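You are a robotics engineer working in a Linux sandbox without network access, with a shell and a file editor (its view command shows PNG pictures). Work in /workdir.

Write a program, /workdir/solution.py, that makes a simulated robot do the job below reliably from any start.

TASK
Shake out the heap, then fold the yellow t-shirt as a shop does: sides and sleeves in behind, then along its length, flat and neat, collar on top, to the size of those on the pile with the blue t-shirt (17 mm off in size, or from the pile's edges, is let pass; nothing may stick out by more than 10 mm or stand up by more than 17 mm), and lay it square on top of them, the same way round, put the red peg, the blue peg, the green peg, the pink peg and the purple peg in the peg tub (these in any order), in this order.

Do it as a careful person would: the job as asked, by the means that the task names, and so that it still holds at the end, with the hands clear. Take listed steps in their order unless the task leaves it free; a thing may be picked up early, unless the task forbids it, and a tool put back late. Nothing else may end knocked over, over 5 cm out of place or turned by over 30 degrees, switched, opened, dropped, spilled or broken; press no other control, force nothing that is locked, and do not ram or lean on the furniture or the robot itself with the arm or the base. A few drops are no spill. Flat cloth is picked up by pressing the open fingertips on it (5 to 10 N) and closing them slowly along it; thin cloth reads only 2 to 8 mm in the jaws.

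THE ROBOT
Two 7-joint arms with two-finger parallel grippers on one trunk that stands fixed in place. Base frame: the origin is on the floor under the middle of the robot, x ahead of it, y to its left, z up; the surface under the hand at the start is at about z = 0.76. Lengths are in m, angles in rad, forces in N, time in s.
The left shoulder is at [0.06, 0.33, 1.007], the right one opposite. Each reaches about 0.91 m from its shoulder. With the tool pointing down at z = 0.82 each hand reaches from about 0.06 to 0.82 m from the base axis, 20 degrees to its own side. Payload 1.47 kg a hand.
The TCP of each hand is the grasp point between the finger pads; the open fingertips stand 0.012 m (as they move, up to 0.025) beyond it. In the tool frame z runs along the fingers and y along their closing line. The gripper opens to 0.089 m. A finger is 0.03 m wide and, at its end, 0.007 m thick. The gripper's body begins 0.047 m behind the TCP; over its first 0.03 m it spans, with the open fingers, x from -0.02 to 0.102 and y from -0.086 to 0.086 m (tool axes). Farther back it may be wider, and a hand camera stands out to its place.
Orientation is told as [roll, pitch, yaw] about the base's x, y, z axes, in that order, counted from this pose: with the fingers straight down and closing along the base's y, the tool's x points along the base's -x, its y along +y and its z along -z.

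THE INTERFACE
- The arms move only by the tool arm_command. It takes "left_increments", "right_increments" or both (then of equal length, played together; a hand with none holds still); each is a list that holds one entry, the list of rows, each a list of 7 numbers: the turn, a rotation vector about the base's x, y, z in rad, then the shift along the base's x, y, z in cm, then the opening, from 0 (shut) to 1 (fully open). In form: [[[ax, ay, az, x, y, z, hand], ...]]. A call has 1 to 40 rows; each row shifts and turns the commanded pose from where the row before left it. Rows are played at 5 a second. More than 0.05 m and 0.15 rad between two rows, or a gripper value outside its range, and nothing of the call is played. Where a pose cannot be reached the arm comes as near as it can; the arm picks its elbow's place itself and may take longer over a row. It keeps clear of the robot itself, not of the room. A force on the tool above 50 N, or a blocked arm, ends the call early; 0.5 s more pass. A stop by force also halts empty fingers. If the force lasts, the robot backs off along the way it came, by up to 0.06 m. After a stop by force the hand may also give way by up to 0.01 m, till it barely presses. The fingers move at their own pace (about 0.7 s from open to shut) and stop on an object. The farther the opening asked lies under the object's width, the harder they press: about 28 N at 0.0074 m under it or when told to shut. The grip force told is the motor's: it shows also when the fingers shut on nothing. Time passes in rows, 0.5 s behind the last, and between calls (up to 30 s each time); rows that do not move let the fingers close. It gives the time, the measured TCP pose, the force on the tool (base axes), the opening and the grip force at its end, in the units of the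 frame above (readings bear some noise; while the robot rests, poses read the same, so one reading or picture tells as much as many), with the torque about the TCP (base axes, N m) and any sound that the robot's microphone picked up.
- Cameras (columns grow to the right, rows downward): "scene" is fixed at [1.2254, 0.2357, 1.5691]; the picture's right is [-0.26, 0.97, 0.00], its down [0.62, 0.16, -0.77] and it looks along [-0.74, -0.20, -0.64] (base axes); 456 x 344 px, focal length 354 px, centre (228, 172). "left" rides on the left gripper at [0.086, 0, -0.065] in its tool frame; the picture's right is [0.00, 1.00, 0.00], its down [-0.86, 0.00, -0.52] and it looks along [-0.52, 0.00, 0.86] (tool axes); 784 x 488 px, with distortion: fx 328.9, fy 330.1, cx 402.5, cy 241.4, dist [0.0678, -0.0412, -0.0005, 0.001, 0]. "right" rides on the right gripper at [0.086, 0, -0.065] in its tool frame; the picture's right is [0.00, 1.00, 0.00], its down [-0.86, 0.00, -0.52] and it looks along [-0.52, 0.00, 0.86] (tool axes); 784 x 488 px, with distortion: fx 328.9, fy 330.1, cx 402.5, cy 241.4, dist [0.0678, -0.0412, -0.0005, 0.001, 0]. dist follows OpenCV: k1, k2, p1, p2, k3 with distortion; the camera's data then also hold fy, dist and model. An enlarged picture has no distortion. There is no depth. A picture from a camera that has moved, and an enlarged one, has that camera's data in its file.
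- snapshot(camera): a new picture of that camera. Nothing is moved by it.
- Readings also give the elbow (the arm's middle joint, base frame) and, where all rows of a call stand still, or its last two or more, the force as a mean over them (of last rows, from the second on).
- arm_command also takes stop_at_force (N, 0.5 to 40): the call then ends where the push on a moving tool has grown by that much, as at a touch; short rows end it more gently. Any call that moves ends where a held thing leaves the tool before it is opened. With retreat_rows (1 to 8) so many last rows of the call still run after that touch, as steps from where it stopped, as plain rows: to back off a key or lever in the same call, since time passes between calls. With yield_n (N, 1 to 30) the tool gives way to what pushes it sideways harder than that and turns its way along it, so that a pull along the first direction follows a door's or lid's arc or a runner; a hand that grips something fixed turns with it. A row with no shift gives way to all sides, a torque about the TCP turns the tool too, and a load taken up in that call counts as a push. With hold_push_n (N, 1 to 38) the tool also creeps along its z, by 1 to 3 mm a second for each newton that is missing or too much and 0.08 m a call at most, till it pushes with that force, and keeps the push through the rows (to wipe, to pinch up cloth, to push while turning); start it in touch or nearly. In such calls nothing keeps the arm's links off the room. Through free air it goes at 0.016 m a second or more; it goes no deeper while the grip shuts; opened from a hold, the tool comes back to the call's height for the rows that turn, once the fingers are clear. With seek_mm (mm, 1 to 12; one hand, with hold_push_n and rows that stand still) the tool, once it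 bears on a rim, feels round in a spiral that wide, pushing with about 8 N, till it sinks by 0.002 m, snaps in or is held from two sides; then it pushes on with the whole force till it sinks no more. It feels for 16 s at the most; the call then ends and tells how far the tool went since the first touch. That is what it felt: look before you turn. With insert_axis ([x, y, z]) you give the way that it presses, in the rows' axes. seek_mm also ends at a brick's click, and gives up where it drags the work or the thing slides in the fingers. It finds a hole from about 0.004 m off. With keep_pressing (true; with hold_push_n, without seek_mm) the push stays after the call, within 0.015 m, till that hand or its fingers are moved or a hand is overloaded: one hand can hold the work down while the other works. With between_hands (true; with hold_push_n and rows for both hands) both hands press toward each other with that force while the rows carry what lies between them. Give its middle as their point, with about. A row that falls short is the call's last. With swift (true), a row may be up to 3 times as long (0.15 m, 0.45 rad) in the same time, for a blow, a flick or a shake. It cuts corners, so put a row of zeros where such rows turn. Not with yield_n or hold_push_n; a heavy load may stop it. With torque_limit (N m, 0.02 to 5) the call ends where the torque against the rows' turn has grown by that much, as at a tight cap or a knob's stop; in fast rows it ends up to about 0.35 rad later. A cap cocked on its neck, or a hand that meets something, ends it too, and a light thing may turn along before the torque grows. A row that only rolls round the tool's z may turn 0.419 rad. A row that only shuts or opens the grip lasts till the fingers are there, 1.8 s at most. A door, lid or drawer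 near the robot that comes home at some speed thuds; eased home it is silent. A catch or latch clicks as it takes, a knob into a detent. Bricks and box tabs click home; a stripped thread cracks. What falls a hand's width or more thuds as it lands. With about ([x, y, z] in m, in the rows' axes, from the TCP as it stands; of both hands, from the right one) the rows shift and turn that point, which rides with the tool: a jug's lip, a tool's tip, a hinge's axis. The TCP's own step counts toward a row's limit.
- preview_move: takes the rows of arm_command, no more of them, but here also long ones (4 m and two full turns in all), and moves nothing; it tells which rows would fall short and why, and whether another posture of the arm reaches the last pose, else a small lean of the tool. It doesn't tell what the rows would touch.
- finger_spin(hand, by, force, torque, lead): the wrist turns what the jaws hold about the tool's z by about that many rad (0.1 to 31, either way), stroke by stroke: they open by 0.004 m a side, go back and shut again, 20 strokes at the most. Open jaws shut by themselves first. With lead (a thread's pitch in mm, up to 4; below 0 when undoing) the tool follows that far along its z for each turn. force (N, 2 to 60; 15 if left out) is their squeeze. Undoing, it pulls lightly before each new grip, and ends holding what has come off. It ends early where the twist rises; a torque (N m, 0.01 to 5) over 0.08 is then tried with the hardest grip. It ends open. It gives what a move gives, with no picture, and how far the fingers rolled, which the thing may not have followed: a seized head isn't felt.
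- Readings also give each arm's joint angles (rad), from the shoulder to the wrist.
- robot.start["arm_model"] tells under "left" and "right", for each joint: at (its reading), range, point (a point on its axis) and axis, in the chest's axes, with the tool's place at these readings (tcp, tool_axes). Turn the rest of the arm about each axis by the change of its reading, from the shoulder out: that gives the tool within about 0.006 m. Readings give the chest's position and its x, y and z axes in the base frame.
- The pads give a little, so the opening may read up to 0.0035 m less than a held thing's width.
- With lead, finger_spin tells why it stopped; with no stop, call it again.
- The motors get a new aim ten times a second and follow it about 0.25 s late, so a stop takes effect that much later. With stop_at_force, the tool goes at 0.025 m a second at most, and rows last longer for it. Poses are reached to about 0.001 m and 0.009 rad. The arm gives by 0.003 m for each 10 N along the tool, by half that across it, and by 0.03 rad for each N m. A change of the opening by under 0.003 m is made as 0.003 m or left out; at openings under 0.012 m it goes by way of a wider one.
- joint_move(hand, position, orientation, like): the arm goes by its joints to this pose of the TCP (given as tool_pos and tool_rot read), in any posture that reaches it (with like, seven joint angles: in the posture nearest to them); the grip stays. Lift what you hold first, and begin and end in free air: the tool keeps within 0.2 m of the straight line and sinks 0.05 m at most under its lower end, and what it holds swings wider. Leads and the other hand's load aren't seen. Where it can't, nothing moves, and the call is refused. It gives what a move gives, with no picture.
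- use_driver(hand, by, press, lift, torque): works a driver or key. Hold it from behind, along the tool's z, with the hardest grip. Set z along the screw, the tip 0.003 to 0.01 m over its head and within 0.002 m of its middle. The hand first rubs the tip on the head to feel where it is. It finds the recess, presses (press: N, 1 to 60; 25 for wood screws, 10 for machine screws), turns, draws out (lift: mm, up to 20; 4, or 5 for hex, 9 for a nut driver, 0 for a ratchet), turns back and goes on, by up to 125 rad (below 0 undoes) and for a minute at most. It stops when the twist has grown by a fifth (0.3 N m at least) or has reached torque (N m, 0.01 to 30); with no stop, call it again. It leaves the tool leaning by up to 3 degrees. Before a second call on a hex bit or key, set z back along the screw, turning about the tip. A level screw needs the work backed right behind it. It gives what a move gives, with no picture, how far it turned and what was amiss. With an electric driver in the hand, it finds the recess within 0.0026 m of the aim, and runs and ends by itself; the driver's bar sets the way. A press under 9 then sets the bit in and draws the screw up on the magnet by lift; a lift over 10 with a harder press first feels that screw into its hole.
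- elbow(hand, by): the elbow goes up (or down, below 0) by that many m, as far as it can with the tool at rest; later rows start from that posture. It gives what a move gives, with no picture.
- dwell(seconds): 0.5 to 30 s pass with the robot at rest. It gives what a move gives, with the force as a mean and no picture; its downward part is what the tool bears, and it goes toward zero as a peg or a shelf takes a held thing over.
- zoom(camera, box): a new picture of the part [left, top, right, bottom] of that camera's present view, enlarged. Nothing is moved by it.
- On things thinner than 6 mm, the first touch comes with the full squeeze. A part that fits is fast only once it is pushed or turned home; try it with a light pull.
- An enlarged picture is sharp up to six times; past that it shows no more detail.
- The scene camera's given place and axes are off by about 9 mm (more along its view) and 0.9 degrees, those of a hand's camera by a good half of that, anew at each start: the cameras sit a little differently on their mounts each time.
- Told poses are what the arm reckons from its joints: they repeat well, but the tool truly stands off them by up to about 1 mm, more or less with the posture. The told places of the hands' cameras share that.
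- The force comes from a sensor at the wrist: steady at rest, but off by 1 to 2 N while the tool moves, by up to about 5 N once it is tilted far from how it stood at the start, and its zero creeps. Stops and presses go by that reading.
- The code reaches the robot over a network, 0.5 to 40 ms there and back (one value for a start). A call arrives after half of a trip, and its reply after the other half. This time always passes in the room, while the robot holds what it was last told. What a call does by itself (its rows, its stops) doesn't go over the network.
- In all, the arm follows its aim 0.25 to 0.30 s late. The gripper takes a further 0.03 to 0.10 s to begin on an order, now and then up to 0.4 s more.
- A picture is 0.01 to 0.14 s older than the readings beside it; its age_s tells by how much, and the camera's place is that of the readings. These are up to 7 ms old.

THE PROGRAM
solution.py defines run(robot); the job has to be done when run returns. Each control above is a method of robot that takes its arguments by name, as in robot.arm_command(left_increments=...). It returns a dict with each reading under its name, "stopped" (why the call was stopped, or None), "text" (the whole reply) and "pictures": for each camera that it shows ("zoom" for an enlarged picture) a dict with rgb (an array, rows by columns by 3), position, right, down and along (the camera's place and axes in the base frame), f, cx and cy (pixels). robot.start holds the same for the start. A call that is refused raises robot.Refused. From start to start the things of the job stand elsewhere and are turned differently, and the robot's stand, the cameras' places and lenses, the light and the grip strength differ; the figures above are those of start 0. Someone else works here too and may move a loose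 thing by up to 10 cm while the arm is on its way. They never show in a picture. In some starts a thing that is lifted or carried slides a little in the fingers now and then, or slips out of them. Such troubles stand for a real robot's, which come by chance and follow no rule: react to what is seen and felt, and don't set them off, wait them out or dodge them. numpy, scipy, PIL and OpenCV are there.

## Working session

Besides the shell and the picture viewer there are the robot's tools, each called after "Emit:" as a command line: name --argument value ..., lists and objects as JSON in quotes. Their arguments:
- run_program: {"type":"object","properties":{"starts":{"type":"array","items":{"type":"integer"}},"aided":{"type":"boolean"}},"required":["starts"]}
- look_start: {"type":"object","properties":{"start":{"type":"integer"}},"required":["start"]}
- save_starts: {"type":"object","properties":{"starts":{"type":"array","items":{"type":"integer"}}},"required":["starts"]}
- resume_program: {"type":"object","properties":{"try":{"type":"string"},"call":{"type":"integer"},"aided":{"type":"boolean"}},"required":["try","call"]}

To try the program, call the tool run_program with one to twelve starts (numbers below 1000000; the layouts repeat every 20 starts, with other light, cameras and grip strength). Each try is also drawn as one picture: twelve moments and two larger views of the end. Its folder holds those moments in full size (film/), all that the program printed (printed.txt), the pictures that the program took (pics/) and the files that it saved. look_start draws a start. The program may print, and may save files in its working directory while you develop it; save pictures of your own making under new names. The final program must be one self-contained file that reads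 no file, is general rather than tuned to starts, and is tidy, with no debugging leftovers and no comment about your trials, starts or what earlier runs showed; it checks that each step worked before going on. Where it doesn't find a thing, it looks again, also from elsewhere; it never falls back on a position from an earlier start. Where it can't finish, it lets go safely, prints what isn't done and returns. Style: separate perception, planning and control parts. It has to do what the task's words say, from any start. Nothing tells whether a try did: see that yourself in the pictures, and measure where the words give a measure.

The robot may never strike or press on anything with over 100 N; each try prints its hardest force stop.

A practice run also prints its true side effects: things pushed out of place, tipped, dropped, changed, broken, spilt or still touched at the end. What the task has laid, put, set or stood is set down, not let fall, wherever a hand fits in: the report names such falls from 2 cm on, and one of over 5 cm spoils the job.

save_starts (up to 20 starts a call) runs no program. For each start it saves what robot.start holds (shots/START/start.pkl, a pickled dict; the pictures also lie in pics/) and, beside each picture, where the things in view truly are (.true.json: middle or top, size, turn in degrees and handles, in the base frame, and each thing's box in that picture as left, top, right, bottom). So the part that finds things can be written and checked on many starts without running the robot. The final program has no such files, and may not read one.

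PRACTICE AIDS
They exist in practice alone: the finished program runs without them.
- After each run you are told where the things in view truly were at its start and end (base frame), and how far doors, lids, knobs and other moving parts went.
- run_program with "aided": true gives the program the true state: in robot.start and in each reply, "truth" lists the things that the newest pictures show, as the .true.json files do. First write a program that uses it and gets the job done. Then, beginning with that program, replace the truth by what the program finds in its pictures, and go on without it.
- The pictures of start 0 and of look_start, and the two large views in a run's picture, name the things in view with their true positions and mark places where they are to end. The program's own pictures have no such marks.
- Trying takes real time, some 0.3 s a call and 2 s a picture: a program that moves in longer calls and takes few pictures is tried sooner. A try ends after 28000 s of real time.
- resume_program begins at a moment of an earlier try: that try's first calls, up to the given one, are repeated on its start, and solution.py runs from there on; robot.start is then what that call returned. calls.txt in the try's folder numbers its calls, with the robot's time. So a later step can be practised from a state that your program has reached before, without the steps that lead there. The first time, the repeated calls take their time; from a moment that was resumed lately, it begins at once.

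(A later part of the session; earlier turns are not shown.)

```bash
cd /workdir; cat src/i_pegs.py src/z_run.py dev/harness.py dev/main.py; cat dev/ed.py dev/mock.py dev/t_mock.py
```

```text
# ---------------------------------------------------------------- the job: the pegs


class PegJob:
    """Puts the pegs in the tub with the right hand."""

    def __init__(self, arms, look):
        self.arms, self.look = arms, look
        self.stowed = set()

    def run(self):
        """Returns the colours of the pegs that are not in the tub."""
        spots = [(0.3, -0.24), (0.3, -0.1), (0.2, -0.33), (0.33, -0.3)]
        for attempt in range(8):
            x, y = spots[attempt % len(spots)]
            try:
                picture = self.look.view_from('right', vec(self.look.edge + x, y), 0.45)
                tub = find_tub(picture, self.look.edge)
                loose = {name: peg for name, peg in find_pegs(picture, self.look.edge).items()
                         if not is_in_tub(tub, peg.centre)}
                self.stowed |= {name for name in PEG_HUES if shows_in_tub(picture, tub, name)}
                self.stowed -= set(loose)
                note('PEGS', list(loose), self.stowed, tub)
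                if self.stowed == set(PEG_HUES):
                    break
                for name, peg in loose.items():
                    self.take(name, peg)
                    tub = self.stow(name, tub)
            except Trouble as trouble:
                note('TROUBLE', trouble)
                self.let_go()
        return sorted(set(PEG_HUES) - self.stowed)

    def take(self, name, peg):
        arms = self.arms
        for _ in range(3):
            arms.move(settle=1, right=peg_pose(peg.centre, peg.angle, TABLE_Z + 0.1, 0.04))
            aimed, peg = peg, find_pegs(arms.picture('right'), self.look.edge).get(name)
            note('peg', name, aimed, peg)
            if peg is None:
                raise Trouble(f'the {name} peg is not where it was')
            if norm(peg.centre - aimed.centre) < 0.02:
                break
        arms.move(right=peg_pose(peg.centre, peg.angle, TABLE_Z + 0.03, 0.04))
        arms.touch_down('right', 0.033)
        note('touch', arms.fingertips('right'))
        above = altered(arms.pose['right'], (0, 0, 0.0035))
        arms.move(right=[above, altered(above, gap=0.0)])
        note('gap', arms.gap('right'))
        arms.move(right=hover('right', arms.pose['right'], 0.1))
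        if arms.gap('right') < 0.007:
            raise Trouble(f'the {name} peg is not in the hand')

    def stow(self, name, tub):
        """Sets the held peg down in the tub; returns the tub as it was last seen."""
        arms = self.arms
        for _ in range(3):
            arms.move(settle=1, right=peg_pose(tub.centre, 90, TABLE_Z + 0.13, 0.0))
            aimed, tub = tub, find_tub(arms.picture('right'), self.look.edge)
            note('tub', aimed, tub)
            if norm(tub.centre - aimed.centre) < 0.015:
                break
        arms.check_hold(['right'])
        spot, angle = place_in_tub(tub, len(self.stowed))
        arms.move(right=[peg_pose(spot, angle, TABLE_Z + height, 0.0) for height in (0.09, TUB_HEIGHT + 0.012)])
        arms.touch_down('right', TUB_HEIGHT + 0.012)
        note('set', arms.fingertips('right'), arms.gap('right'))
        if arms.fingertips('right')[2] > TABLE_Z + TUB_HEIGHT - 0.006:
            raise Trouble('the way into the tub is blocked')
        loosened = altered(arms.pose['right'], (0, 0, 0.001), arms.gap('right') + 0.01)
        arms.move(right=loosened)
        arms.move(settle=1, right=[altered(loosened, (0, 0, 0.06)), peg_pose(tub.centre, 90, TABLE_Z + 0.13, 0.04)])
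        if shows_in_tub(arms.picture('right'), tub, name):
            self.stowed.add(name)
        return tub

    def let_go(self):
        """Sets a peg that is still in the hand down on the table, and lifts the hand."""
        arms = self.arms
        try:
            if arms.holds('right'):
                spot = vec(self.look.edge + 0.25, self.look.limit + 0.03)
                arms.move(right=[hover('right', arms.pose['right'], 0.06), peg_pose(spot, 90, TABLE_Z + 0.13, 0.0),
                                 peg_pose(spot, 90, TABLE_Z + 0.03, 0.0)])
                arms.touch_down('right', 0.033)
            arms.move(right=altered(arms.pose['right'], gap=0.035))
        except Trouble as trouble:
            note('TROUBLE in let_go', trouble)


def run(robot):
    arms = Arms(robot)
    look = Lookout(arms)
    undone = ['folding the t-shirt on to the pile', 'putting the pegs in the tub']
    try:
        look.survey()
        note('SURVEY', look.edge, look.limit, look.pile_level, arms.mount['left'], arms.mount['right'])
        if ShirtJob(arms, look).run():
            undone = [f'putting the {name} peg in the tub' for name in PegJob(arms, look).run()]
        look.stand_clear()
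    except Trouble as trouble:
        print(f'Stopped: {trouble}')
    for step in undone:
        print(f'Not done: {step}')

import time as _time
_state = {'n': 0, 't': 0.0, 't0': _time.time()}
def note(*a):
    a = [np.round(x, 4) if isinstance(x, (np.ndarray, float, np.floating)) else x for x in a]
    with open('notes.txt', 'a') as f: print(f"#{_state['n']} [{_state['t']:.0f}s r{_time.time()-_state['t0']:.0f}]", *a, file=f)
class Spy:
    def __init__(s, r): s._r = r; s.start = r.start; s.Refused = r.Refused; s.truth = {}
    def __getattr__(s, name):
        def call(**k):
            o = getattr(s._r, name)(**k); _state['n'] += 1; _state['t'] = o.get('time', _state['t'])
            for t in o.get('truth', []) if name == 'snapshot' else []:
                s.truth[t['name']] = t
                if t['name'].startswith('yellow'): note('   T', k.get('camera'), {a: b for a, b in t.items() if a not in ('name', 'box')})
            if name == 'snapshot' and o.get('truth'):
                import json
                with open('truth.jsonl', 'a') as f: print(json.dumps({'n': _state['n'], 'cam': k['camera'], 'pos': [float(x) for x in o['pictures'][k['camera']]['position']], 'truth': o['truth']}), file=f)
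            if name in ('arm_command', 'elbow', 'joint_move'):
                note('   .', name[:3], *[f"{h[0]} {np.round(np.array(o[h+'_tool_pos'])*1000).astype(int)} g{o[h+'_finger_gap']*1000:.1f} F{o[h+'_ft_force']} q{np.round(o[h+'_joint angles'],1)}" for h in HANDS])
            if o.get('stopped'): note('   STOP', o['stopped'])
            for l in o['text'].split('\n'):
                if 'reach' in l or 'sound' in l or 'heard' in l: note('   !', l)
            return o
        return call

import random, zlib
VAR = {'inset': 0.03, 'pitch': 0, 'time': 560, 'again': 370, 'shoulder': 0.014, 'hem': 0.024, 'back': 0.13, 'over': 0.0}
_rng = random.Random(0)
def _draw():
    r = _rng
    VAR.update(inset=r.choice((0.027, 0.036)), pitch=r.choice((0, 25)), shoulder=r.choice((0.010, 0.018)), hem=r.choice((0.018, 0.034)),
               back=r.choice((0.13, 0.15)), over=r.choice((0.0, 0.012)))
    note('VAR', VAR)
def peek(job, what):
    note('PEEK', what, job.arms.gap('left'), job.arms.gap('right'))
    job.arms.robot.zoom(camera='scene', box=[70, 60, 270, 250])
    job.arms.shot('left'); job.arms.shot('right')
def after_stack(job, pile, top):
    arms = job.arms
    if _rng.random() < 0.3:
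        for s, t in ((0.07, 0.06), (0.07, -0.06), (0.12, 0.0), (0.2, -0.05), (0.2, 0.05)):
            p = make_pose(vec(*pile.frame.at(s, t), top + 0.07), -180, 0.03)
            arms.move(right=[hover('right', p, 0.01), p])
            arms.play(interpolate(arms.pose, {'right': [altered(p, (0, 0, -0.05))]}, 0.006, 0.1), stop_at_force=5)
            note('PAT', s, t, arms.fingertips('right'))
            arms.move(right=p)
        middle = pile.frame.at(pile.length / 2, 0)
        for dy in (-0.05, 0.05, 0.0):
            job.look.view_from('right', middle + (-0.02, dy), 0.36)
        note('PATTED')
    _draw()

_run = run
def run(robot):
    _rng.seed(zlib.crc32(robot.start['pictures']['scene']['rgb'].tobytes()))
    _draw()
    PegJob.run = lambda self: []
    _run(Spy(robot))
def sub(path, old, new, count=1):
    path='/workdir/src/'+path if '/' not in path else path
    s=open(path).read(); assert old in s, (path, old); open(path,'w').write(s.replace(old,new,count))
def cut(path, start, end, new):
    path='/workdir/src/'+path if '/' not in path else path
    s=open(path).read(); i=s.index(start); j=s.index(end,i) if end else len(s); open(path,'w').write(s[:i]+new+s[j:])
import sys,pickle,copy,os; sys.path.insert(0,'/workdir'); sys.path.insert(0,'/workdir/dev')
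import numpy as np, cv2
from scipy.spatial.transform import Rotation as Rot
from util import load, project
from kin import K,R0
class Refused(Exception): pass
def segdist(a,b,c,d):
    t=np.linspace(0,1,12)[:,None]; P=a+(b-a)*t; Q=c+(d-c)*t
    return np.linalg.norm(P[:,None]-Q[None],axis=2).min()
def capsules(h,q):
    t,R,P,A=K[h].fk(q); z=R[:,2]; x=R[:,0]; y=R[:,1]
    top=t-0.247*z
    return [('upper',P[1],P[3],0.06),('fore1',P[3],P[5]+0.22*A[4]*np.sign((P[3]-P[5])@A[4]),0.055),('fore',P[5]+0.22*A[4]*np.sign((P[3]-P[5])@A[4]),P[5],0.05),('wrist',P[5],top,0.045),('body',top,t-0.09*z,0.04),('palm',t-0.08*z+0.03*y,t-0.08*z-0.03*y,0.035),('cam',t-0.15*z+0.03*x,t-0.075*z+0.085*x,0.022),('box',t-0.085*z-0.04*x+0.008*y,t-0.085*z-0.04*x-0.008*y,0.021),('fing',t-0.05*z,t+0.01*z,0.018)]
class Mock:
    Refused=Refused
    def __init__(s,start=0,tex='runs/003_start0/pics/029_left.png',err=np.zeros(6),verbose=False):
        s.start=pickle.load(open(f'/workdir/shots/{start}/start.pkl','rb')); s.d={k:v for k,v in s.start.items() if k not in('pictures','arm_model')}
        s.tex=load('/workdir/'+tex); s.err=err; s.v=verbose; s.n=0
        s.p={h:np.array(s.d[h+'_tool_pos']) for h in K}; s.R={h:Rot.from_euler('xyz',s.d[h+'_tool_rot']).as_matrix()@R0 for h in K}
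        s.q={h:np.array(s.d[h+'_joint angles']) for h in K}; s.g={h:1.0 for h in K}; s.t=0; s.rays=None
    def out(s):
        s.n+=1
        for h in K:
            s.d[h+'_tool_pos']=list(s.p[h]); s.d[h+'_tool_rot']=list(Rot.from_matrix(s.R[h]@R0).as_euler('xyz')); s.d[h+'_joint angles']=list(s.q[h])
            s.d[h+'_finger_gap']=max(0.003,s.g[h]*0.089)
        s.d.update(time=s.t,stopped=None,text='',pictures={}); return dict(s.d)
    def arm_command(s,swift=False,**k):
        rows={h:k[h+'_increments'][0] for h in K if h+'_increments' in k}; n=len(next(iter(rows.values()))); assert all(len(r)==n for r in rows.values()) and n<=40
        worst={}; near=(1,)
        for i in range(n):
            for h,r in rows.items():
                r=np.array(r[i]); m=3 if swift else 1
                assert np.linalg.norm(r[:3])<=0.15*m and np.linalg.norm(r[3:6])<=5*m and 0<=r[6]<=1,(h,i,r)
                s.p[h]=s.p[h]+r[3:6]/100; s.R[h]=Rot.from_rotvec(r[:3]).as_matrix()@s.R[h]; s.g[h]=r[6]
                q=s.q[h].copy(); q[2]*=0.9
                s.q[h],e=K[h].ik(s.p[h],s.R[h],q,25)
                if e>0.004: worst[h]=f'{i} {e:.3f} {s.p[h].round(2)} {s.q[h].round(1)}'
            near=min(near,min((segdist(a[1],a[2],b[1],b[2])-a[3]-b[3],a[0],b[0],i) for a in capsules('left',s.q['left']) for b in capsules('right',s.q['right'])))
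        s.t+=n*0.2+0.5
        if worst: print(f'#{s.n+1} IK',worst)
        if near[0]<float(os.environ.get("N",0.02)): print(f'#{s.n+1} NEAR {near[0]:.3f}',*near[1:])
        if s.v: print(f'#{s.n+1} {s.t:.1f}',*[f'{h[0]} {s.p[h].round(3)} {s.q[h].round(1)}' for h in rows])
        return s.out()
    def elbow(s,hand,by):
        for _ in range(20):
            q=s.q[hand].copy(); q[2]*=0.7; s.q[hand],e=K[hand].ik(s.p[hand],s.R[hand],q)
        s.t+=1; return s.out()
    def joint_move(s,hand,position,orientation,like):
        s.p[hand]=np.array(position); s.R[hand]=Rot.from_euler('xyz',orientation).as_matrix()@R0; s.q[hand],e=K[hand].ik(s.p[hand],s.R[hand],like); s.t+=3
        if s.v: print('jm',s.q[hand].round(2),e)
        return s.out()
    def dwell(s,seconds): s.t+=seconds; return s.out()
    def snapshot(s,camera):
        o=s.out(); pic=dict(s.start['pictures'][camera])
        if camera!='scene':
            R=s.R[camera]; A=R@np.array([[0,1,0],[-0.857,0,-0.515],[-0.515,0,0.857]]).T; A=Rot.from_matrix(A).as_matrix(); c=s.p[camera]+R@[0.086,0,-0.065]
            pic.update(position=c,right=A[:,0],down=A[:,1],along=A[:,2])
            H,W=pic['rgb'].shape[:2]; uv=np.dstack(np.meshgrid(np.arange(W)+.5,np.arange(H)+.5)).reshape(-1,1,2)
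            n=cv2.undistortPoints(uv,np.array([[pic['f'],0,pic['cx']],[0,pic['fy'],pic['cy']],[0,0,1]]),np.array(pic['dist'])).reshape(H,W,2)
            c2=c+A@s.err[:3]; A2=A@Rot.from_rotvec(s.err[3:]).as_matrix()
            d=np.dstack([n,np.ones((H,W))])@A2.T; P=c2+d*((0.76-c2[2])/np.minimum(d[...,2],-1e-3))[...,None]
            m=project(s.tex,P).astype(np.float32)-0.5; im=cv2.remap(s.tex['rgb'],m[...,0],m[...,1],cv2.INTER_LINEAR)
            if camera=='right' and s.g['left']==0 and s.p['left'][2]>1.3:
                im[:]=(180,165,160); t=s.p['left']; a=A[:,0]*0.07
                cv2.fillPoly(im,[project(pic,np.array([t-[0,0,0.3]+a,t-[0,0,0.48],t-[0,0,0.3]-a])).astype(np.int32)],(200,140,50))
            pic['rgb']=im
        o['pictures']={camera:pic}; return o
if __name__=='__main__':
    import solution
    os.chdir('/tmp'); open('notes.txt','w')
    m=Mock(int(sys.argv[1]),*sys.argv[2:3],err=np.array([0.003,-0.004,0.002,0.006,-0.005,0.004]),verbose='V' in os.environ); solution.run(m)
    print(*[l for l in open('notes.txt') if '   . ' not in l],sep='')
import sys; sys.path.insert(0,'/workdir/dev'); sys.path.insert(0,'/workdir')
from mock import *
from t_collar import *
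os.chdir('/tmp'); open('notes.txt','w')
V='V' in os.environ
m=Mock(0,tex='runs/014_start100/pics/017_right.png',verbose=V); m.zoom=lambda **k: m.out()
arms=S.Arms(m); look=S.Lookout(arms); look.edge=0.3; look.limit=-0.038; look.pile_level=0.791
arms.white['right']=S.vec(180,174,168); arms.white['scene']=S.vec(190,180,175)
S.peek=lambda *a: None; S._rng.seed(1); S.find_cloth=lambda *a: None; S.misfit_on_pile=lambda *a: 0
def note(*a):
    if a[0]=='   close': print(*a)
S.note=note
look.stand_clear(); job=S.ShirtJob(arms,look); print(job.size[1:]); pile=look.pile(); look.pile=lambda: pile
def tr(name,f):
    print('==',name)
    try: look.stand_clear()
    except S.Trouble as e: print(e)
    try: f()
    except S.Trouble as e: print('TROUBLE',e)
job.steps=['x']; v=S.vec
tr('hem',lambda: job.spread_from_corners({'left':v(0.40,0.33),'right':v(0.39,0.06)}))
tr('corner',lambda: job.spread_from_corners({'left':v(0.42,0.13),'right':v(0.66,0.01)}))
tr('corner2',lambda: job.spread_from_corners({'left':v(0.36,0.33),'right':v(0.66,0.01)}))
tr('corner3',lambda: job.spread_from_corners({'left':v(0.66,0.4),'right':v(0.38,0.1)}))
tr('side from hem',lambda: job.spread_from_side({'left':v(0.33,0.22),'right':v(0.63,0.0)}))
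tr('side from 37',lambda: job.spread_from_side({'left':v(0.63,0.37),'right':v(0.34,0.15)}))
tr('side short',lambda: job.spread_from_side({'left':v(0.45,0.33),'right':v(0.40,0.14)}))
tr('shake',lambda: (job.stand_by(),arms.pinch({'left':S.plan_pinch('left',v(0.45,0.2),170,0.05)}),job.shake_out()))
for fw in (1,-1):
    lay=S.plan_lay(0.3,-0.043,fw,0.3,S.FOLD_ANGLE); c=lay.end-0.078*lay.way; up=S.heading(lay.angle); print(fw,lay.end,c)
    e={'left':lay.end-0.17*lay.way+0.18*up,'right':lay.end-0.17*lay.way-0.18*up}
    x=0.46 if fw<0 else 0.57
    tr('fold1',lambda: job.fold_first_side({'left':v(x,0.36),'right':v(x,0.0)},v(fw,0)))
    tr('fold1 again',lambda: job.fold_first_side(e,-lay.way))
    tr('fold2',lambda: job.fold_second_side(e,-lay.way))
    for half,pitch in ((0.06,0),(0.045,25)):
        S.VAR.update(pitch=pitch,again=0)
        tr('stack',lambda: job.stack({'left':c+half*S.normal(up),'right':c-half*S.normal(up)}))
class C:
    depth_at=staticmethod(lambda p: np.ones(len(p)))
    outline=pile.frame.at(v(0,0.22,0.1),v(0.09,-0.09,0))
tr('off',lambda: job.take_off_pile(C,pile,0.802))
```

```bash
cd /workdir; cat dev/stereo.py dev/stacks.py dev/t_policy.py dev/t_collar.py dev/idx.py; ls runs | tail -30
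```

```text
import sys; sys.path.insert(0,'/workdir')
from dev.states import *
from scipy import ndimage
def mounts(r):
    v=nums(' '.join(open(r+'/notes.txt').read().split('SURVEY')[1].split('#')[0].split()))
    return {'left':np.array(v[3:9]),'right':np.array(v[9:15])}
def height(ps,lo,hi,zs,step=0.0008,win=9):
    cost=[]
    for z in zs:
        vs=[]
        for p in ps:
            g=np.log(S.TopView(p,lo,hi,z,step).colours[...,:2].sum(-1)+0.05)
            g=cv2.GaussianBlur(g,(0,0),0.9)-cv2.GaussianBlur(g,(0,0),5)
            g/=np.sqrt(cv2.GaussianBlur(g*g,(0,0),5))+2e-3
            vs.append(g)
        cost.append(cv2.GaussianBlur(np.var(vs,0),(0,0),win/2))
    cost=np.array(cost); cost=ndimage.gaussian_filter1d(cost,1,0)
    return zs[cost.argmin(0)],cost.min(0)
def show_height(ps,lo,hi,z0,z1,txt=''):
    zs=np.arange(z0-0.01,z1+0.01,0.001); h,c=height(ps,lo,hi,zs)
    v=S.TopView(ps[-1],lo,hi,(z0+z1)/2,0.0008); m=ndimage.binary_fill_holes(S.is_yellow(v.colours))
    im=cv2.applyColorMap(np.clip((h-z0)/(z1-z0)*255,0,255).astype(np.uint8),cv2.COLORMAP_TURBO)[...,::-1].copy(); im[~m]//=4
    q=np.percentile(h[ndimage.binary_erosion(m,iterations=6)],[5,25,50,75,90,99])
    return lab(im[::-1,::-1],txt+' '+' '.join('%d'%(x*1000) for x in q)),np.ascontiguousarray(np.clip(v.colours*200,0,255).astype(np.uint8)[::-1,::-1]),h
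import sys; sys.path.insert(0,'/workdir')
from dev.stereo import *
import pickle
def truths(r): return [json.loads(l) for l in open(r+'/truth.jsonl')] if os.path.exists(r+'/truth.jsonl') else []
def stacks(tag,word='MISFIT'):
    out=[]
    for r in runs(tag):
        M=mounts(r); piles=marks(r,'PILE'); ix=index(r); T=truths(r)
        for n,l in marks(r,word):
            pl=[p for p in piles if p[0]<n][-1][1]; v=nums(pl)
            ns=[k for k in ix if k<=n][-3:]
            ps=[pic_of(ix[k],M['right']) for k in ns]
            tr=[t for t in T if t['n']==ns[-1]]
            out.append(dict(r=r,n=n,ps=ps,centre=np.array(v[:2]),angle=v[2],length=v[3],width=v[4],top=v[5],var=pl[pl.index('{'):] if '{' in pl else '',mis=nums(l),truth={t['name']:t for t in tr[0]['truth']} if tr else {},files=[ix[k] for k in ns]))
    return out
if __name__=='__main__':
    ims=[]
    for s in stacks(sys.argv[1],*sys.argv[2:]):
        lo=s['centre']-(0.145,0.125); hi=s['centre']+(0.145,0.125)
        him,col,h=show_height(s['ps'],lo,hi,0.805,0.85,'')
        f=S.Frame(s['centre'],S.heading(s['angle']))
        for im in (col,him):
            q=[f.at(a*s['length']/2,b*s['width']/2) for a,b in ((1,1),(1,-1),(-1,-1),(-1,1))]
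            q=np.array([[(hi[1]-p[1])/0.0008,(hi[0]-p[0])/0.0008] for p in q]).round().astype(np.int32)
            cv2.polylines(im,[q],True,(255,255,255),1)
        ims+=[lab(col,f"{s['r'][-3:]}#{s['n']}"),him]
        y=s['truth'].get('yellow t-shirt',{}); b=s['truth'].get('folded blue t-shirt',{})
        print(s['r'][-3:],s['n'],s['var'][1:].replace("'time': 560, 'again': 370, ",''),'top',s['top'],s['mis']); print('    ',{k:v for k,v in y.items() if k not in('name','box')}); print('    ',{k:v for k,v in b.items() if k not in('name','box')})
    save('/tmp/a.png',tile(ims,6,1950))
import sys; sys.path.insert(0,'/workdir')
from dev.states import *
from multiprocessing import Pool
class A:
    def pinch(s,p,**k): s.j.pts={'left':p['left'].pose[:2]}
class Job(S.ShirtJob):
    def __init__(s):
        s.size=S.Panel(None,0.227,0.188,0); s.steps=['x']; s.folds=0; s.pts=[]; s.expected=None; s.free_side=None; s.arms=A(); s.arms.j=s
    def stack(s,e): s.pts=e
    def fold_second_side(s,e,o): s.pts=e
    def fold_first_side(s,e,o): s.pts=e
    def spread_from_side(s,e): s.pts=e
    def spread_from_corners(s,e): s.pts=e
    def stand_by(s): pass
    def shake_out(s): pass
log=[]; S.note=lambda *a: log.append(a)
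def hands(r,a,b):
    L=[l for l in open(r+'/notes.txt') if '. arm' in l and a<int(l.split()[0][1:])<b]
    return [np.array([[int(x) for x in m.split()] for m in re.findall(r'[lr] \[([^\]]*)\] g',l)])/1000 for l in L],[[float(g) for g in re.findall(r'g(\d+\.\d)',l)] for l in L]
def prior(j,r,a,b):
    if kind(a) not in ('side','first','second') or any('TROUBLE' in l for l in a[3]): return
    P,G=hands(r,a[0],b[0]); i=max(i for i,g in enumerate(G) if max(g)<12); p=P[i][:,:2]; ang=S.bearing(p[0]-p[1]); n=S.heading(ang-90)
    way=n*np.sign((p[0]-P[i-1][0,:2])@n)
    j.expected=S.Frame(p[0]+0.048*S.heading(ang)-0.075*way,-S.heading(ang)); j.free_side=None if kind(a)=='second' else -int(np.sign(j.expected.across@way))
def judge(r,a,s,k):
    c=cloth_of(s[1],edge_of(r)); j=Job(); j.folds=int(s[2].split()[1]); log.clear(); prior(j,r,a,s); e=j.expected
    try: j.advance(c)
    except S.Trouble as t: j.steps.append('ERR')
    im=draw(c)
    if e: cv2.drawMarker(im,px(c,e.origin),(0,255,0),0,20,3)
    for h,p in dict(j.pts).items(): cv2.circle(im,px(c,p),10,(255,0,0) if h=='left' else (0,0,255),4)
    return j.steps[-1],c.area,fin(c,im,f"{r[-3:]}#{s[0]} {kind(a)[:2]}>{j.steps[-1]}",k,(-0.12,0.5)),kind(a),list(log),(r[-3:],s[0])
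def do(r):
    out=[]; ss=states(r)
    for a,s in zip(ss,ss[1:]):
        try: out.append(judge(r,a,s,0.32))
        except S.Trouble: continue
    return out
if __name__=='__main__':
    with Pool(2) as p: out=sum(p.map(do,runs(sys.argv[1])),[])
    import collections; print(sorted(collections.Counter((o[3],o[0]) for o in out).items()))
    pickle.dump(out,open('/tmp/pol.pkl','wb'))
import sys,time; sys.path.insert(0,'/workdir')
from dev.vv import *
import solution as S
def pic_of(f,mount=np.zeros(6),edge=0.3):
    p=load(f); return S.Picture(p,mount,S.table_white(p,S.vec(edge+0.2,0.2 if 'right' not in os.path.basename(f) else -0.2)))
def cloth_of(f,edge=0.30): return S.find_cloth(pic_of(f,edge=edge),edge)
def draw(c): return np.clip(c.view.colours*200,0,255).astype(np.uint8).copy()
def px(c,p): q=(np.asarray(p)-c.view.low)/c.view.step; return (int(round(q[1])),int(round(q[0])))
def fin(c,im,txt,k=0.55,y=(-0.1,0.6)):
    a=int((y[0]-c.view.low[1])/c.view.step); b=int((y[1]-c.view.low[1])/c.view.step)
    im=cv2.resize(im[::-1,a:b][:,::-1],None,fx=k,fy=k,interpolation=cv2.INTER_AREA); im=np.ascontiguousarray(im)
    for i,t in enumerate(txt.split('\n')): cv2.putText(im,t,(3,14+14*i),0,0.42,(0,0,0),3); cv2.putText(im,t,(3,14+14*i),0,0.42,(0,255,0),1)
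    return im
def annotate(f,edge=0.3,k=0.45,c=None):
    c=c or cloth_of(f,edge); im=draw(c); txt=f"{f.split('/')[-3][:3]}_{f.split('/')[-3][9:]}/{os.path.basename(f)[:3]} a{c.area*1e3:.0f}"
    h=S.find_hem(c)
    if h: cv2.line(im,px(c,h.at(0.43,0.15)),px(c,h.at(0.43,-0.15)),(0,0,255),3)
    if c.area>0.035:
        q=S.find_collar(c); txt+=f"\nn{q.neck_error*1e3:.1f} s{q.shoulder_error[1]*1e3:.1f} {q.shoulder_error[-1]*1e3:.1f} h{q.half_width*1e3:.0f}"
        if q.neck_error<0.0025:
            txt+=' UP' if S.lies_face_up(c,q.frame) else ''
            for a,b in (((0,-q.half_width),(0,q.half_width)),((0,0),(0.1,0))): cv2.line(im,px(c,q.frame.at(*a)),px(c,q.frame.at(*b)),(255,0,0),2)
            for s in (1,-1):
                d=S.find_side(c,q,s)
                if d is not None:
                    cv2.circle(im,px(c,d.tip),6,(255,0,255),2); txt+=f"\n{s}: L{S.norm(d.tip-q.frame.at(0,s*q.half_width))*1e3:.0f} e{d.error*1e3:.1f} {'clean' if d.clean else ''}"
                    if d.clean: cv2.line(im,px(c,q.frame.at(0.048,s*0.095)),px(c,d.frame.at(0.408,s*0.09)),(255,255,255),2)
    return fin(c,im,txt,k)
if __name__=='__main__':
    ims=[]
    for r in sorted(glob.glob('/workdir/runs/0[01]*'))[:24]:
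        if r.split('/')[-1][:3] in ('007','010','012','013'): continue
        for f in overviews(r)[(3 if '014' in r else 0):]:
            try: ims.append(annotate(f,0.2 if '114' in r else 0.3))
            except S.Trouble as e: print(f,e)
    print(len(ims)); save('/tmp/a.png',tile(ims[-30:],6,1900))
import sys,re,json,functools; sys.path.insert(0,'/workdir')
from dev.vv import *
@functools.lru_cache(None)
def index(r):
    """call number -> picture file, for snapshots and zooms"""
    calls=[l.split() for l in open(r+'/calls.txt')]
    ns=[int(c[0]) for c in calls if c[3] in ('snapshot','zoom')]
    fs=[f for f in pics(r) if not os.path.basename(f).startswith('000')]
    if len(ns)!=len(fs): print('mismatch',r,len(ns),len(fs))
    return dict(zip(ns,fs))
def marks(r,word):
    return [(int(m.group(1)),m.group(2)) for m in re.finditer(r'#(\d+) \[[^\]]*\] +('+word+r'.*)',open(r+'/notes.txt').read())]
def at(r,n):
    ix=index(r); return ix[max(k for k in ix if k<=n)]
def runs(tag): return sorted(glob.glob(f'/workdir/runs/{tag}_*'))
017_start128
017_start129
017_start133
017_start134
018_start135
018_start136
018_start137
018_start138
018_start139
018_start140
018_start141
018_start142
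018_start143
018_start144
018_start145
018_start146
019_start0
020_start1
021_start147
021_start148
021_start149
021_start150
021_start151
021_start152
021_start153
021_start154
021_start155
021_start156
021_start157
021_start158
```

```bash
cd /workdir; grep -n "TROUBLE" runs/021_*/notes.txt | cut -c1-220; grep -n -B3 -A6 "TROUBLE" runs/021_start151/notes.txt | cut -c1-260 | head -80
```

```text
runs/021_start151/notes.txt:146:#115 [272s r2427] TROUBLE the right hand fell short of its goal
runs/021_start151/notes.txt:159:#121 [280s r2516] TROUBLE in let_go the left hand fell short of its goal
runs/021_start151/notes.txt:236:#180 [419s r3625] TROUBLE the right hand missed the low end
runs/021_start154/notes.txt:200:#163 [389s r3558] TROUBLE the right hand missed the low end
runs/021_start155/notes.txt:176:#132 [313s r2918] TROUBLE the right hand fell short of its goal
runs/021_start155/notes.txt:179:#133 [317s r2977] TROUBLE in let_go stopped in row 15 (right hand): the held thing left the tool; the commanded pose is now the measured one
143-#114 [271s r2418]    ! right hand out of reach, approached as far as the arm can: row 1 (row 1: joint 1 at its end (1 is at the shoulder); short by 0.023 m and 0.052 rad)
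144-#115 [272s r2427]    . elb l [ 462  365 1235] g5.0 F[-0.1, -0.4, -0.7] q[ 0.4 -0.1 -0.4  1.4 -0.   1.9 -1.6] r [ 469   11 1215] g6.3 F[0.1, 0.9, -0.4] q[ 3.1 -0.6 -1.7  1.  -0.7  1.9 -0.6]
145-#115 [272s r2427]    ! right hand out of reach, approached as far as the arm can: row 1
146:#115 [272s r2427] TROUBLE the right hand fell short of its goal
147-#116 [274s r2443]    . arm l [ 457  354 1223] g5.0 F[-0.3, -0.4, 0.0] q[ 0.4 -0.2 -0.4  1.4 -0.1  1.8 -1.2] r [ 466   17 1208] g6.3 F[0.1, 0.3, -0.4] q[ 3.1 -0.6 -1.6  1.  -0.8  2.  -0.4]
148-#116 [274s r2443]    ! right hand out of reach, approached as far as the arm can: row 4 (row 4: joint 1 at its end (1 is at the shoulder); short by 0.008 m and 0.07 rad)
149-#117 [274s r2451]    . elb l [ 457  354 1223] g5.0 F[-0.1, -0.1, 0.1] q[ 0.4 -0.2 -0.4  1.4 -0.1  1.8 -1.2] r [ 466   17 1208] g6.3 F[0.1, 0.2, -0.4] q[ 3.1 -0.6 -1.6  1.  -0.8  2.  -0.4]
150-#117 [274s r2451]    ! left hand out of reach, approached as far as the arm can: row 1
151-#118 [276s r2460]    . elb l [ 457  355 1223] g5.0 F[0.3, -0.1, -0.3] q[ 0.4 -0.2 -0.4  1.4 -0.1  1.8 -1.2] r [ 465   18 1208] g6.3 F[0.1, 0.4, -0.8] q[ 3.1 -0.6 -1.7  1.  -0.7  1.9 -0.4]
152-#118 [276s r2460]    ! right hand out of reach, approached as far as the arm can: row 1
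--
156-#120 [279s r2504]    ! left hand out of reach, approached as far as the arm can: row 1
157-#121 [280s r2516]    . elb l [614 324 860] g5.0 F[-0.2, 0.1, 0.3] q[ 0.3  0.4 -0.3  1.8  0.2  0.9 -0.2] r [601  50 895] g6.3 F[0.2, 0.2, -0.2] q[ 3.1 -1.3 -1.6  1.2 -1.3  1.6  0.3]
158-#121 [280s r2516]    ! right hand out of reach, approached as far as the arm can: row 1
159:#121 [280s r2516] TROUBLE in let_go the left hand fell short of its goal
160-#122 [281s r2529]    . arm l [614 324 860] g50.2 F[-0.3, -0.2, 0.2] q[ 0.3  0.4 -0.3  1.8  0.2  0.9 -0.2] r [601  50 895] g50.2 F[0.2, 0.2, -0.2] q[ 3.1 -1.3 -1.6  1.2 -1.3  1.6  0.3]
161-#123 [282s r2538]    . arm l [614 324 910] g50.2 F[-0.3, 0.0, 0.1] q[ 0.3  0.4 -0.4  1.8  0.1  1.  -0.2] r [602  49 903] g50.2 F[0.0, 0.0, -0.2] q[ 3.1 -1.2 -1.6  1.2 -1.3  1.6  0.3]
162-#123 [282s r2538]    ! right hand out of reach, approached as far as the arm can: row 2 (row 2: joint 1 at its end (1 is at the shoulder); short by 0.008 m and 0.0 rad)
163-#124 [283s r2542]    . elb l [615 324 910] g50.2 F[-0.3, 0.0, 0.2] q[ 0.3  0.4 -0.4  1.8  0.1  1.  -0.2] r [602  49 903] g50.2 F[0.3, 0.0, -0.2] q[ 3.1 -1.2 -1.6  1.2 -1.3  1.6  0.3]
164-#124 [283s r2542]    ! left hand out of reach, approached as far as the arm can: row 1
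165-#125 [284s r2543]    . elb l [615 324 910] g50.2 F[-0.4, 0.0, 0.2] q[ 0.3  0.4 -0.4  1.8  0.1  1.  -0.2] r [602  49 903] g50.2 F[0.1, -0.2, -0.1] q[ 3.1 -1.2 -1.6  1.2 -1.3  1.6  0.3]
--
233-#179 [419s r3623]    . arm l [ 441  250 1440] g4.3 F[0.3, 0.0, -0.4] q[ 0.6 -0.7 -0.2  1.8 -0.4  1.   0.2] r [341  73 987] g88.8 F[-1.2, 0.4, -1.4] q[ 0.5  0.2  0.5  2.8  0.  -1.2 -0.1]
234-#180 [419s r3625]    T right {'centre': [0.445, 0.247, 1.163], 'corners': [[0.374, 0.201, 1.001], [0.511, 0.193, 0.991], [0.521, 0.265, 1.25], [0.429, 0.299, 1.042]], 'top_z': 1.457, 'own_corners': [[0.497, 0.23, 0.931], [0.484, 0.198, 1.091], [0.464, 0.24
235-#180 [419s r3625] low end [0.54   0.3756 0.8549] from holder [ 0.0773  0.1299 -0.573 ] miss -0.0069 gap 0.0043
236:#180 [419s r3625] TROUBLE the right hand missed the low end
237-#181 [421s r3630]    . arm l [ 441  250 1440] g4.3 F[0.2, 0.1, -0.3] q[ 0.6 -0.7 -0.2  1.8 -0.4  1.   0.2] r [341  73 987] g50.2 F[-1.3, 0.3, -1.4] q[ 0.5  0.2  0.5  2.8  0.  -1.2 -0.1]
238-#182 [425s r3654]    . arm l [ 441  250 1440] g4.3 F[-0.2, -0.2, -0.5] q[ 0.7 -0.7 -0.2  1.8 -0.4  1.   0.3] r [ 381 -220 1160] g88.8 F[-0.2, 0.1, -0.5] q[ 0.7 -0.9 -0.1  2.4 -0.4  1.2  0.7]
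239-#183 [429s r3697]    . arm l [633 192 820] g4.3 F[-0.3, 0.2, 0.6] q[ 0.5  0.6 -0.4  1.7  0.3  0.9 -0.2] r [ 381 -220 1159] g88.8 F[0.1, 0.3, -0.4] q[ 0.7 -0.9 -0.1  2.4 -0.4  1.2  0.7]
240-#184 [430s r3706]    . arm l [632 191 820] g50.2 F[-0.4, -0.1, 0.1] q[ 0.5  0.6 -0.4  1.7  0.3  0.9 -0.2] r [ 381 -220 1159] g88.8 F[-0.2, 0.2, -0.2] q[ 0.7 -0.9 -0.1  2.4 -0.4  1.2  0.7]
241-#185 [433s r3719]    . arm l [ 497  191 1213] g88.8 F[-0.2, -0.7, 0.2] q[ 0.8 -0.3 -0.3  1.8 -0.3  1.3  0.5] r [ 402 -220 1160] g88.8 F[0.0, 0.1, -0.4] q[ 0.7 -0.8 -0.2  2.3 -0.4  1.2  0.7]
242-#186 [433s r3720]    T left {'centre': [0.536, 0.201, 0.789], 'corners': [[0.407, 0.154, 0.761], [0.663, 0.159, 0.768], [0.634, 0.252, 0.779], [0.447, 0.261, 0.767]], 'top_z': 0.86, 'own_corners': [[0.502, 0.199, 0.762], [0.542, 0.144, 0.764], [0.664, 0.16
```

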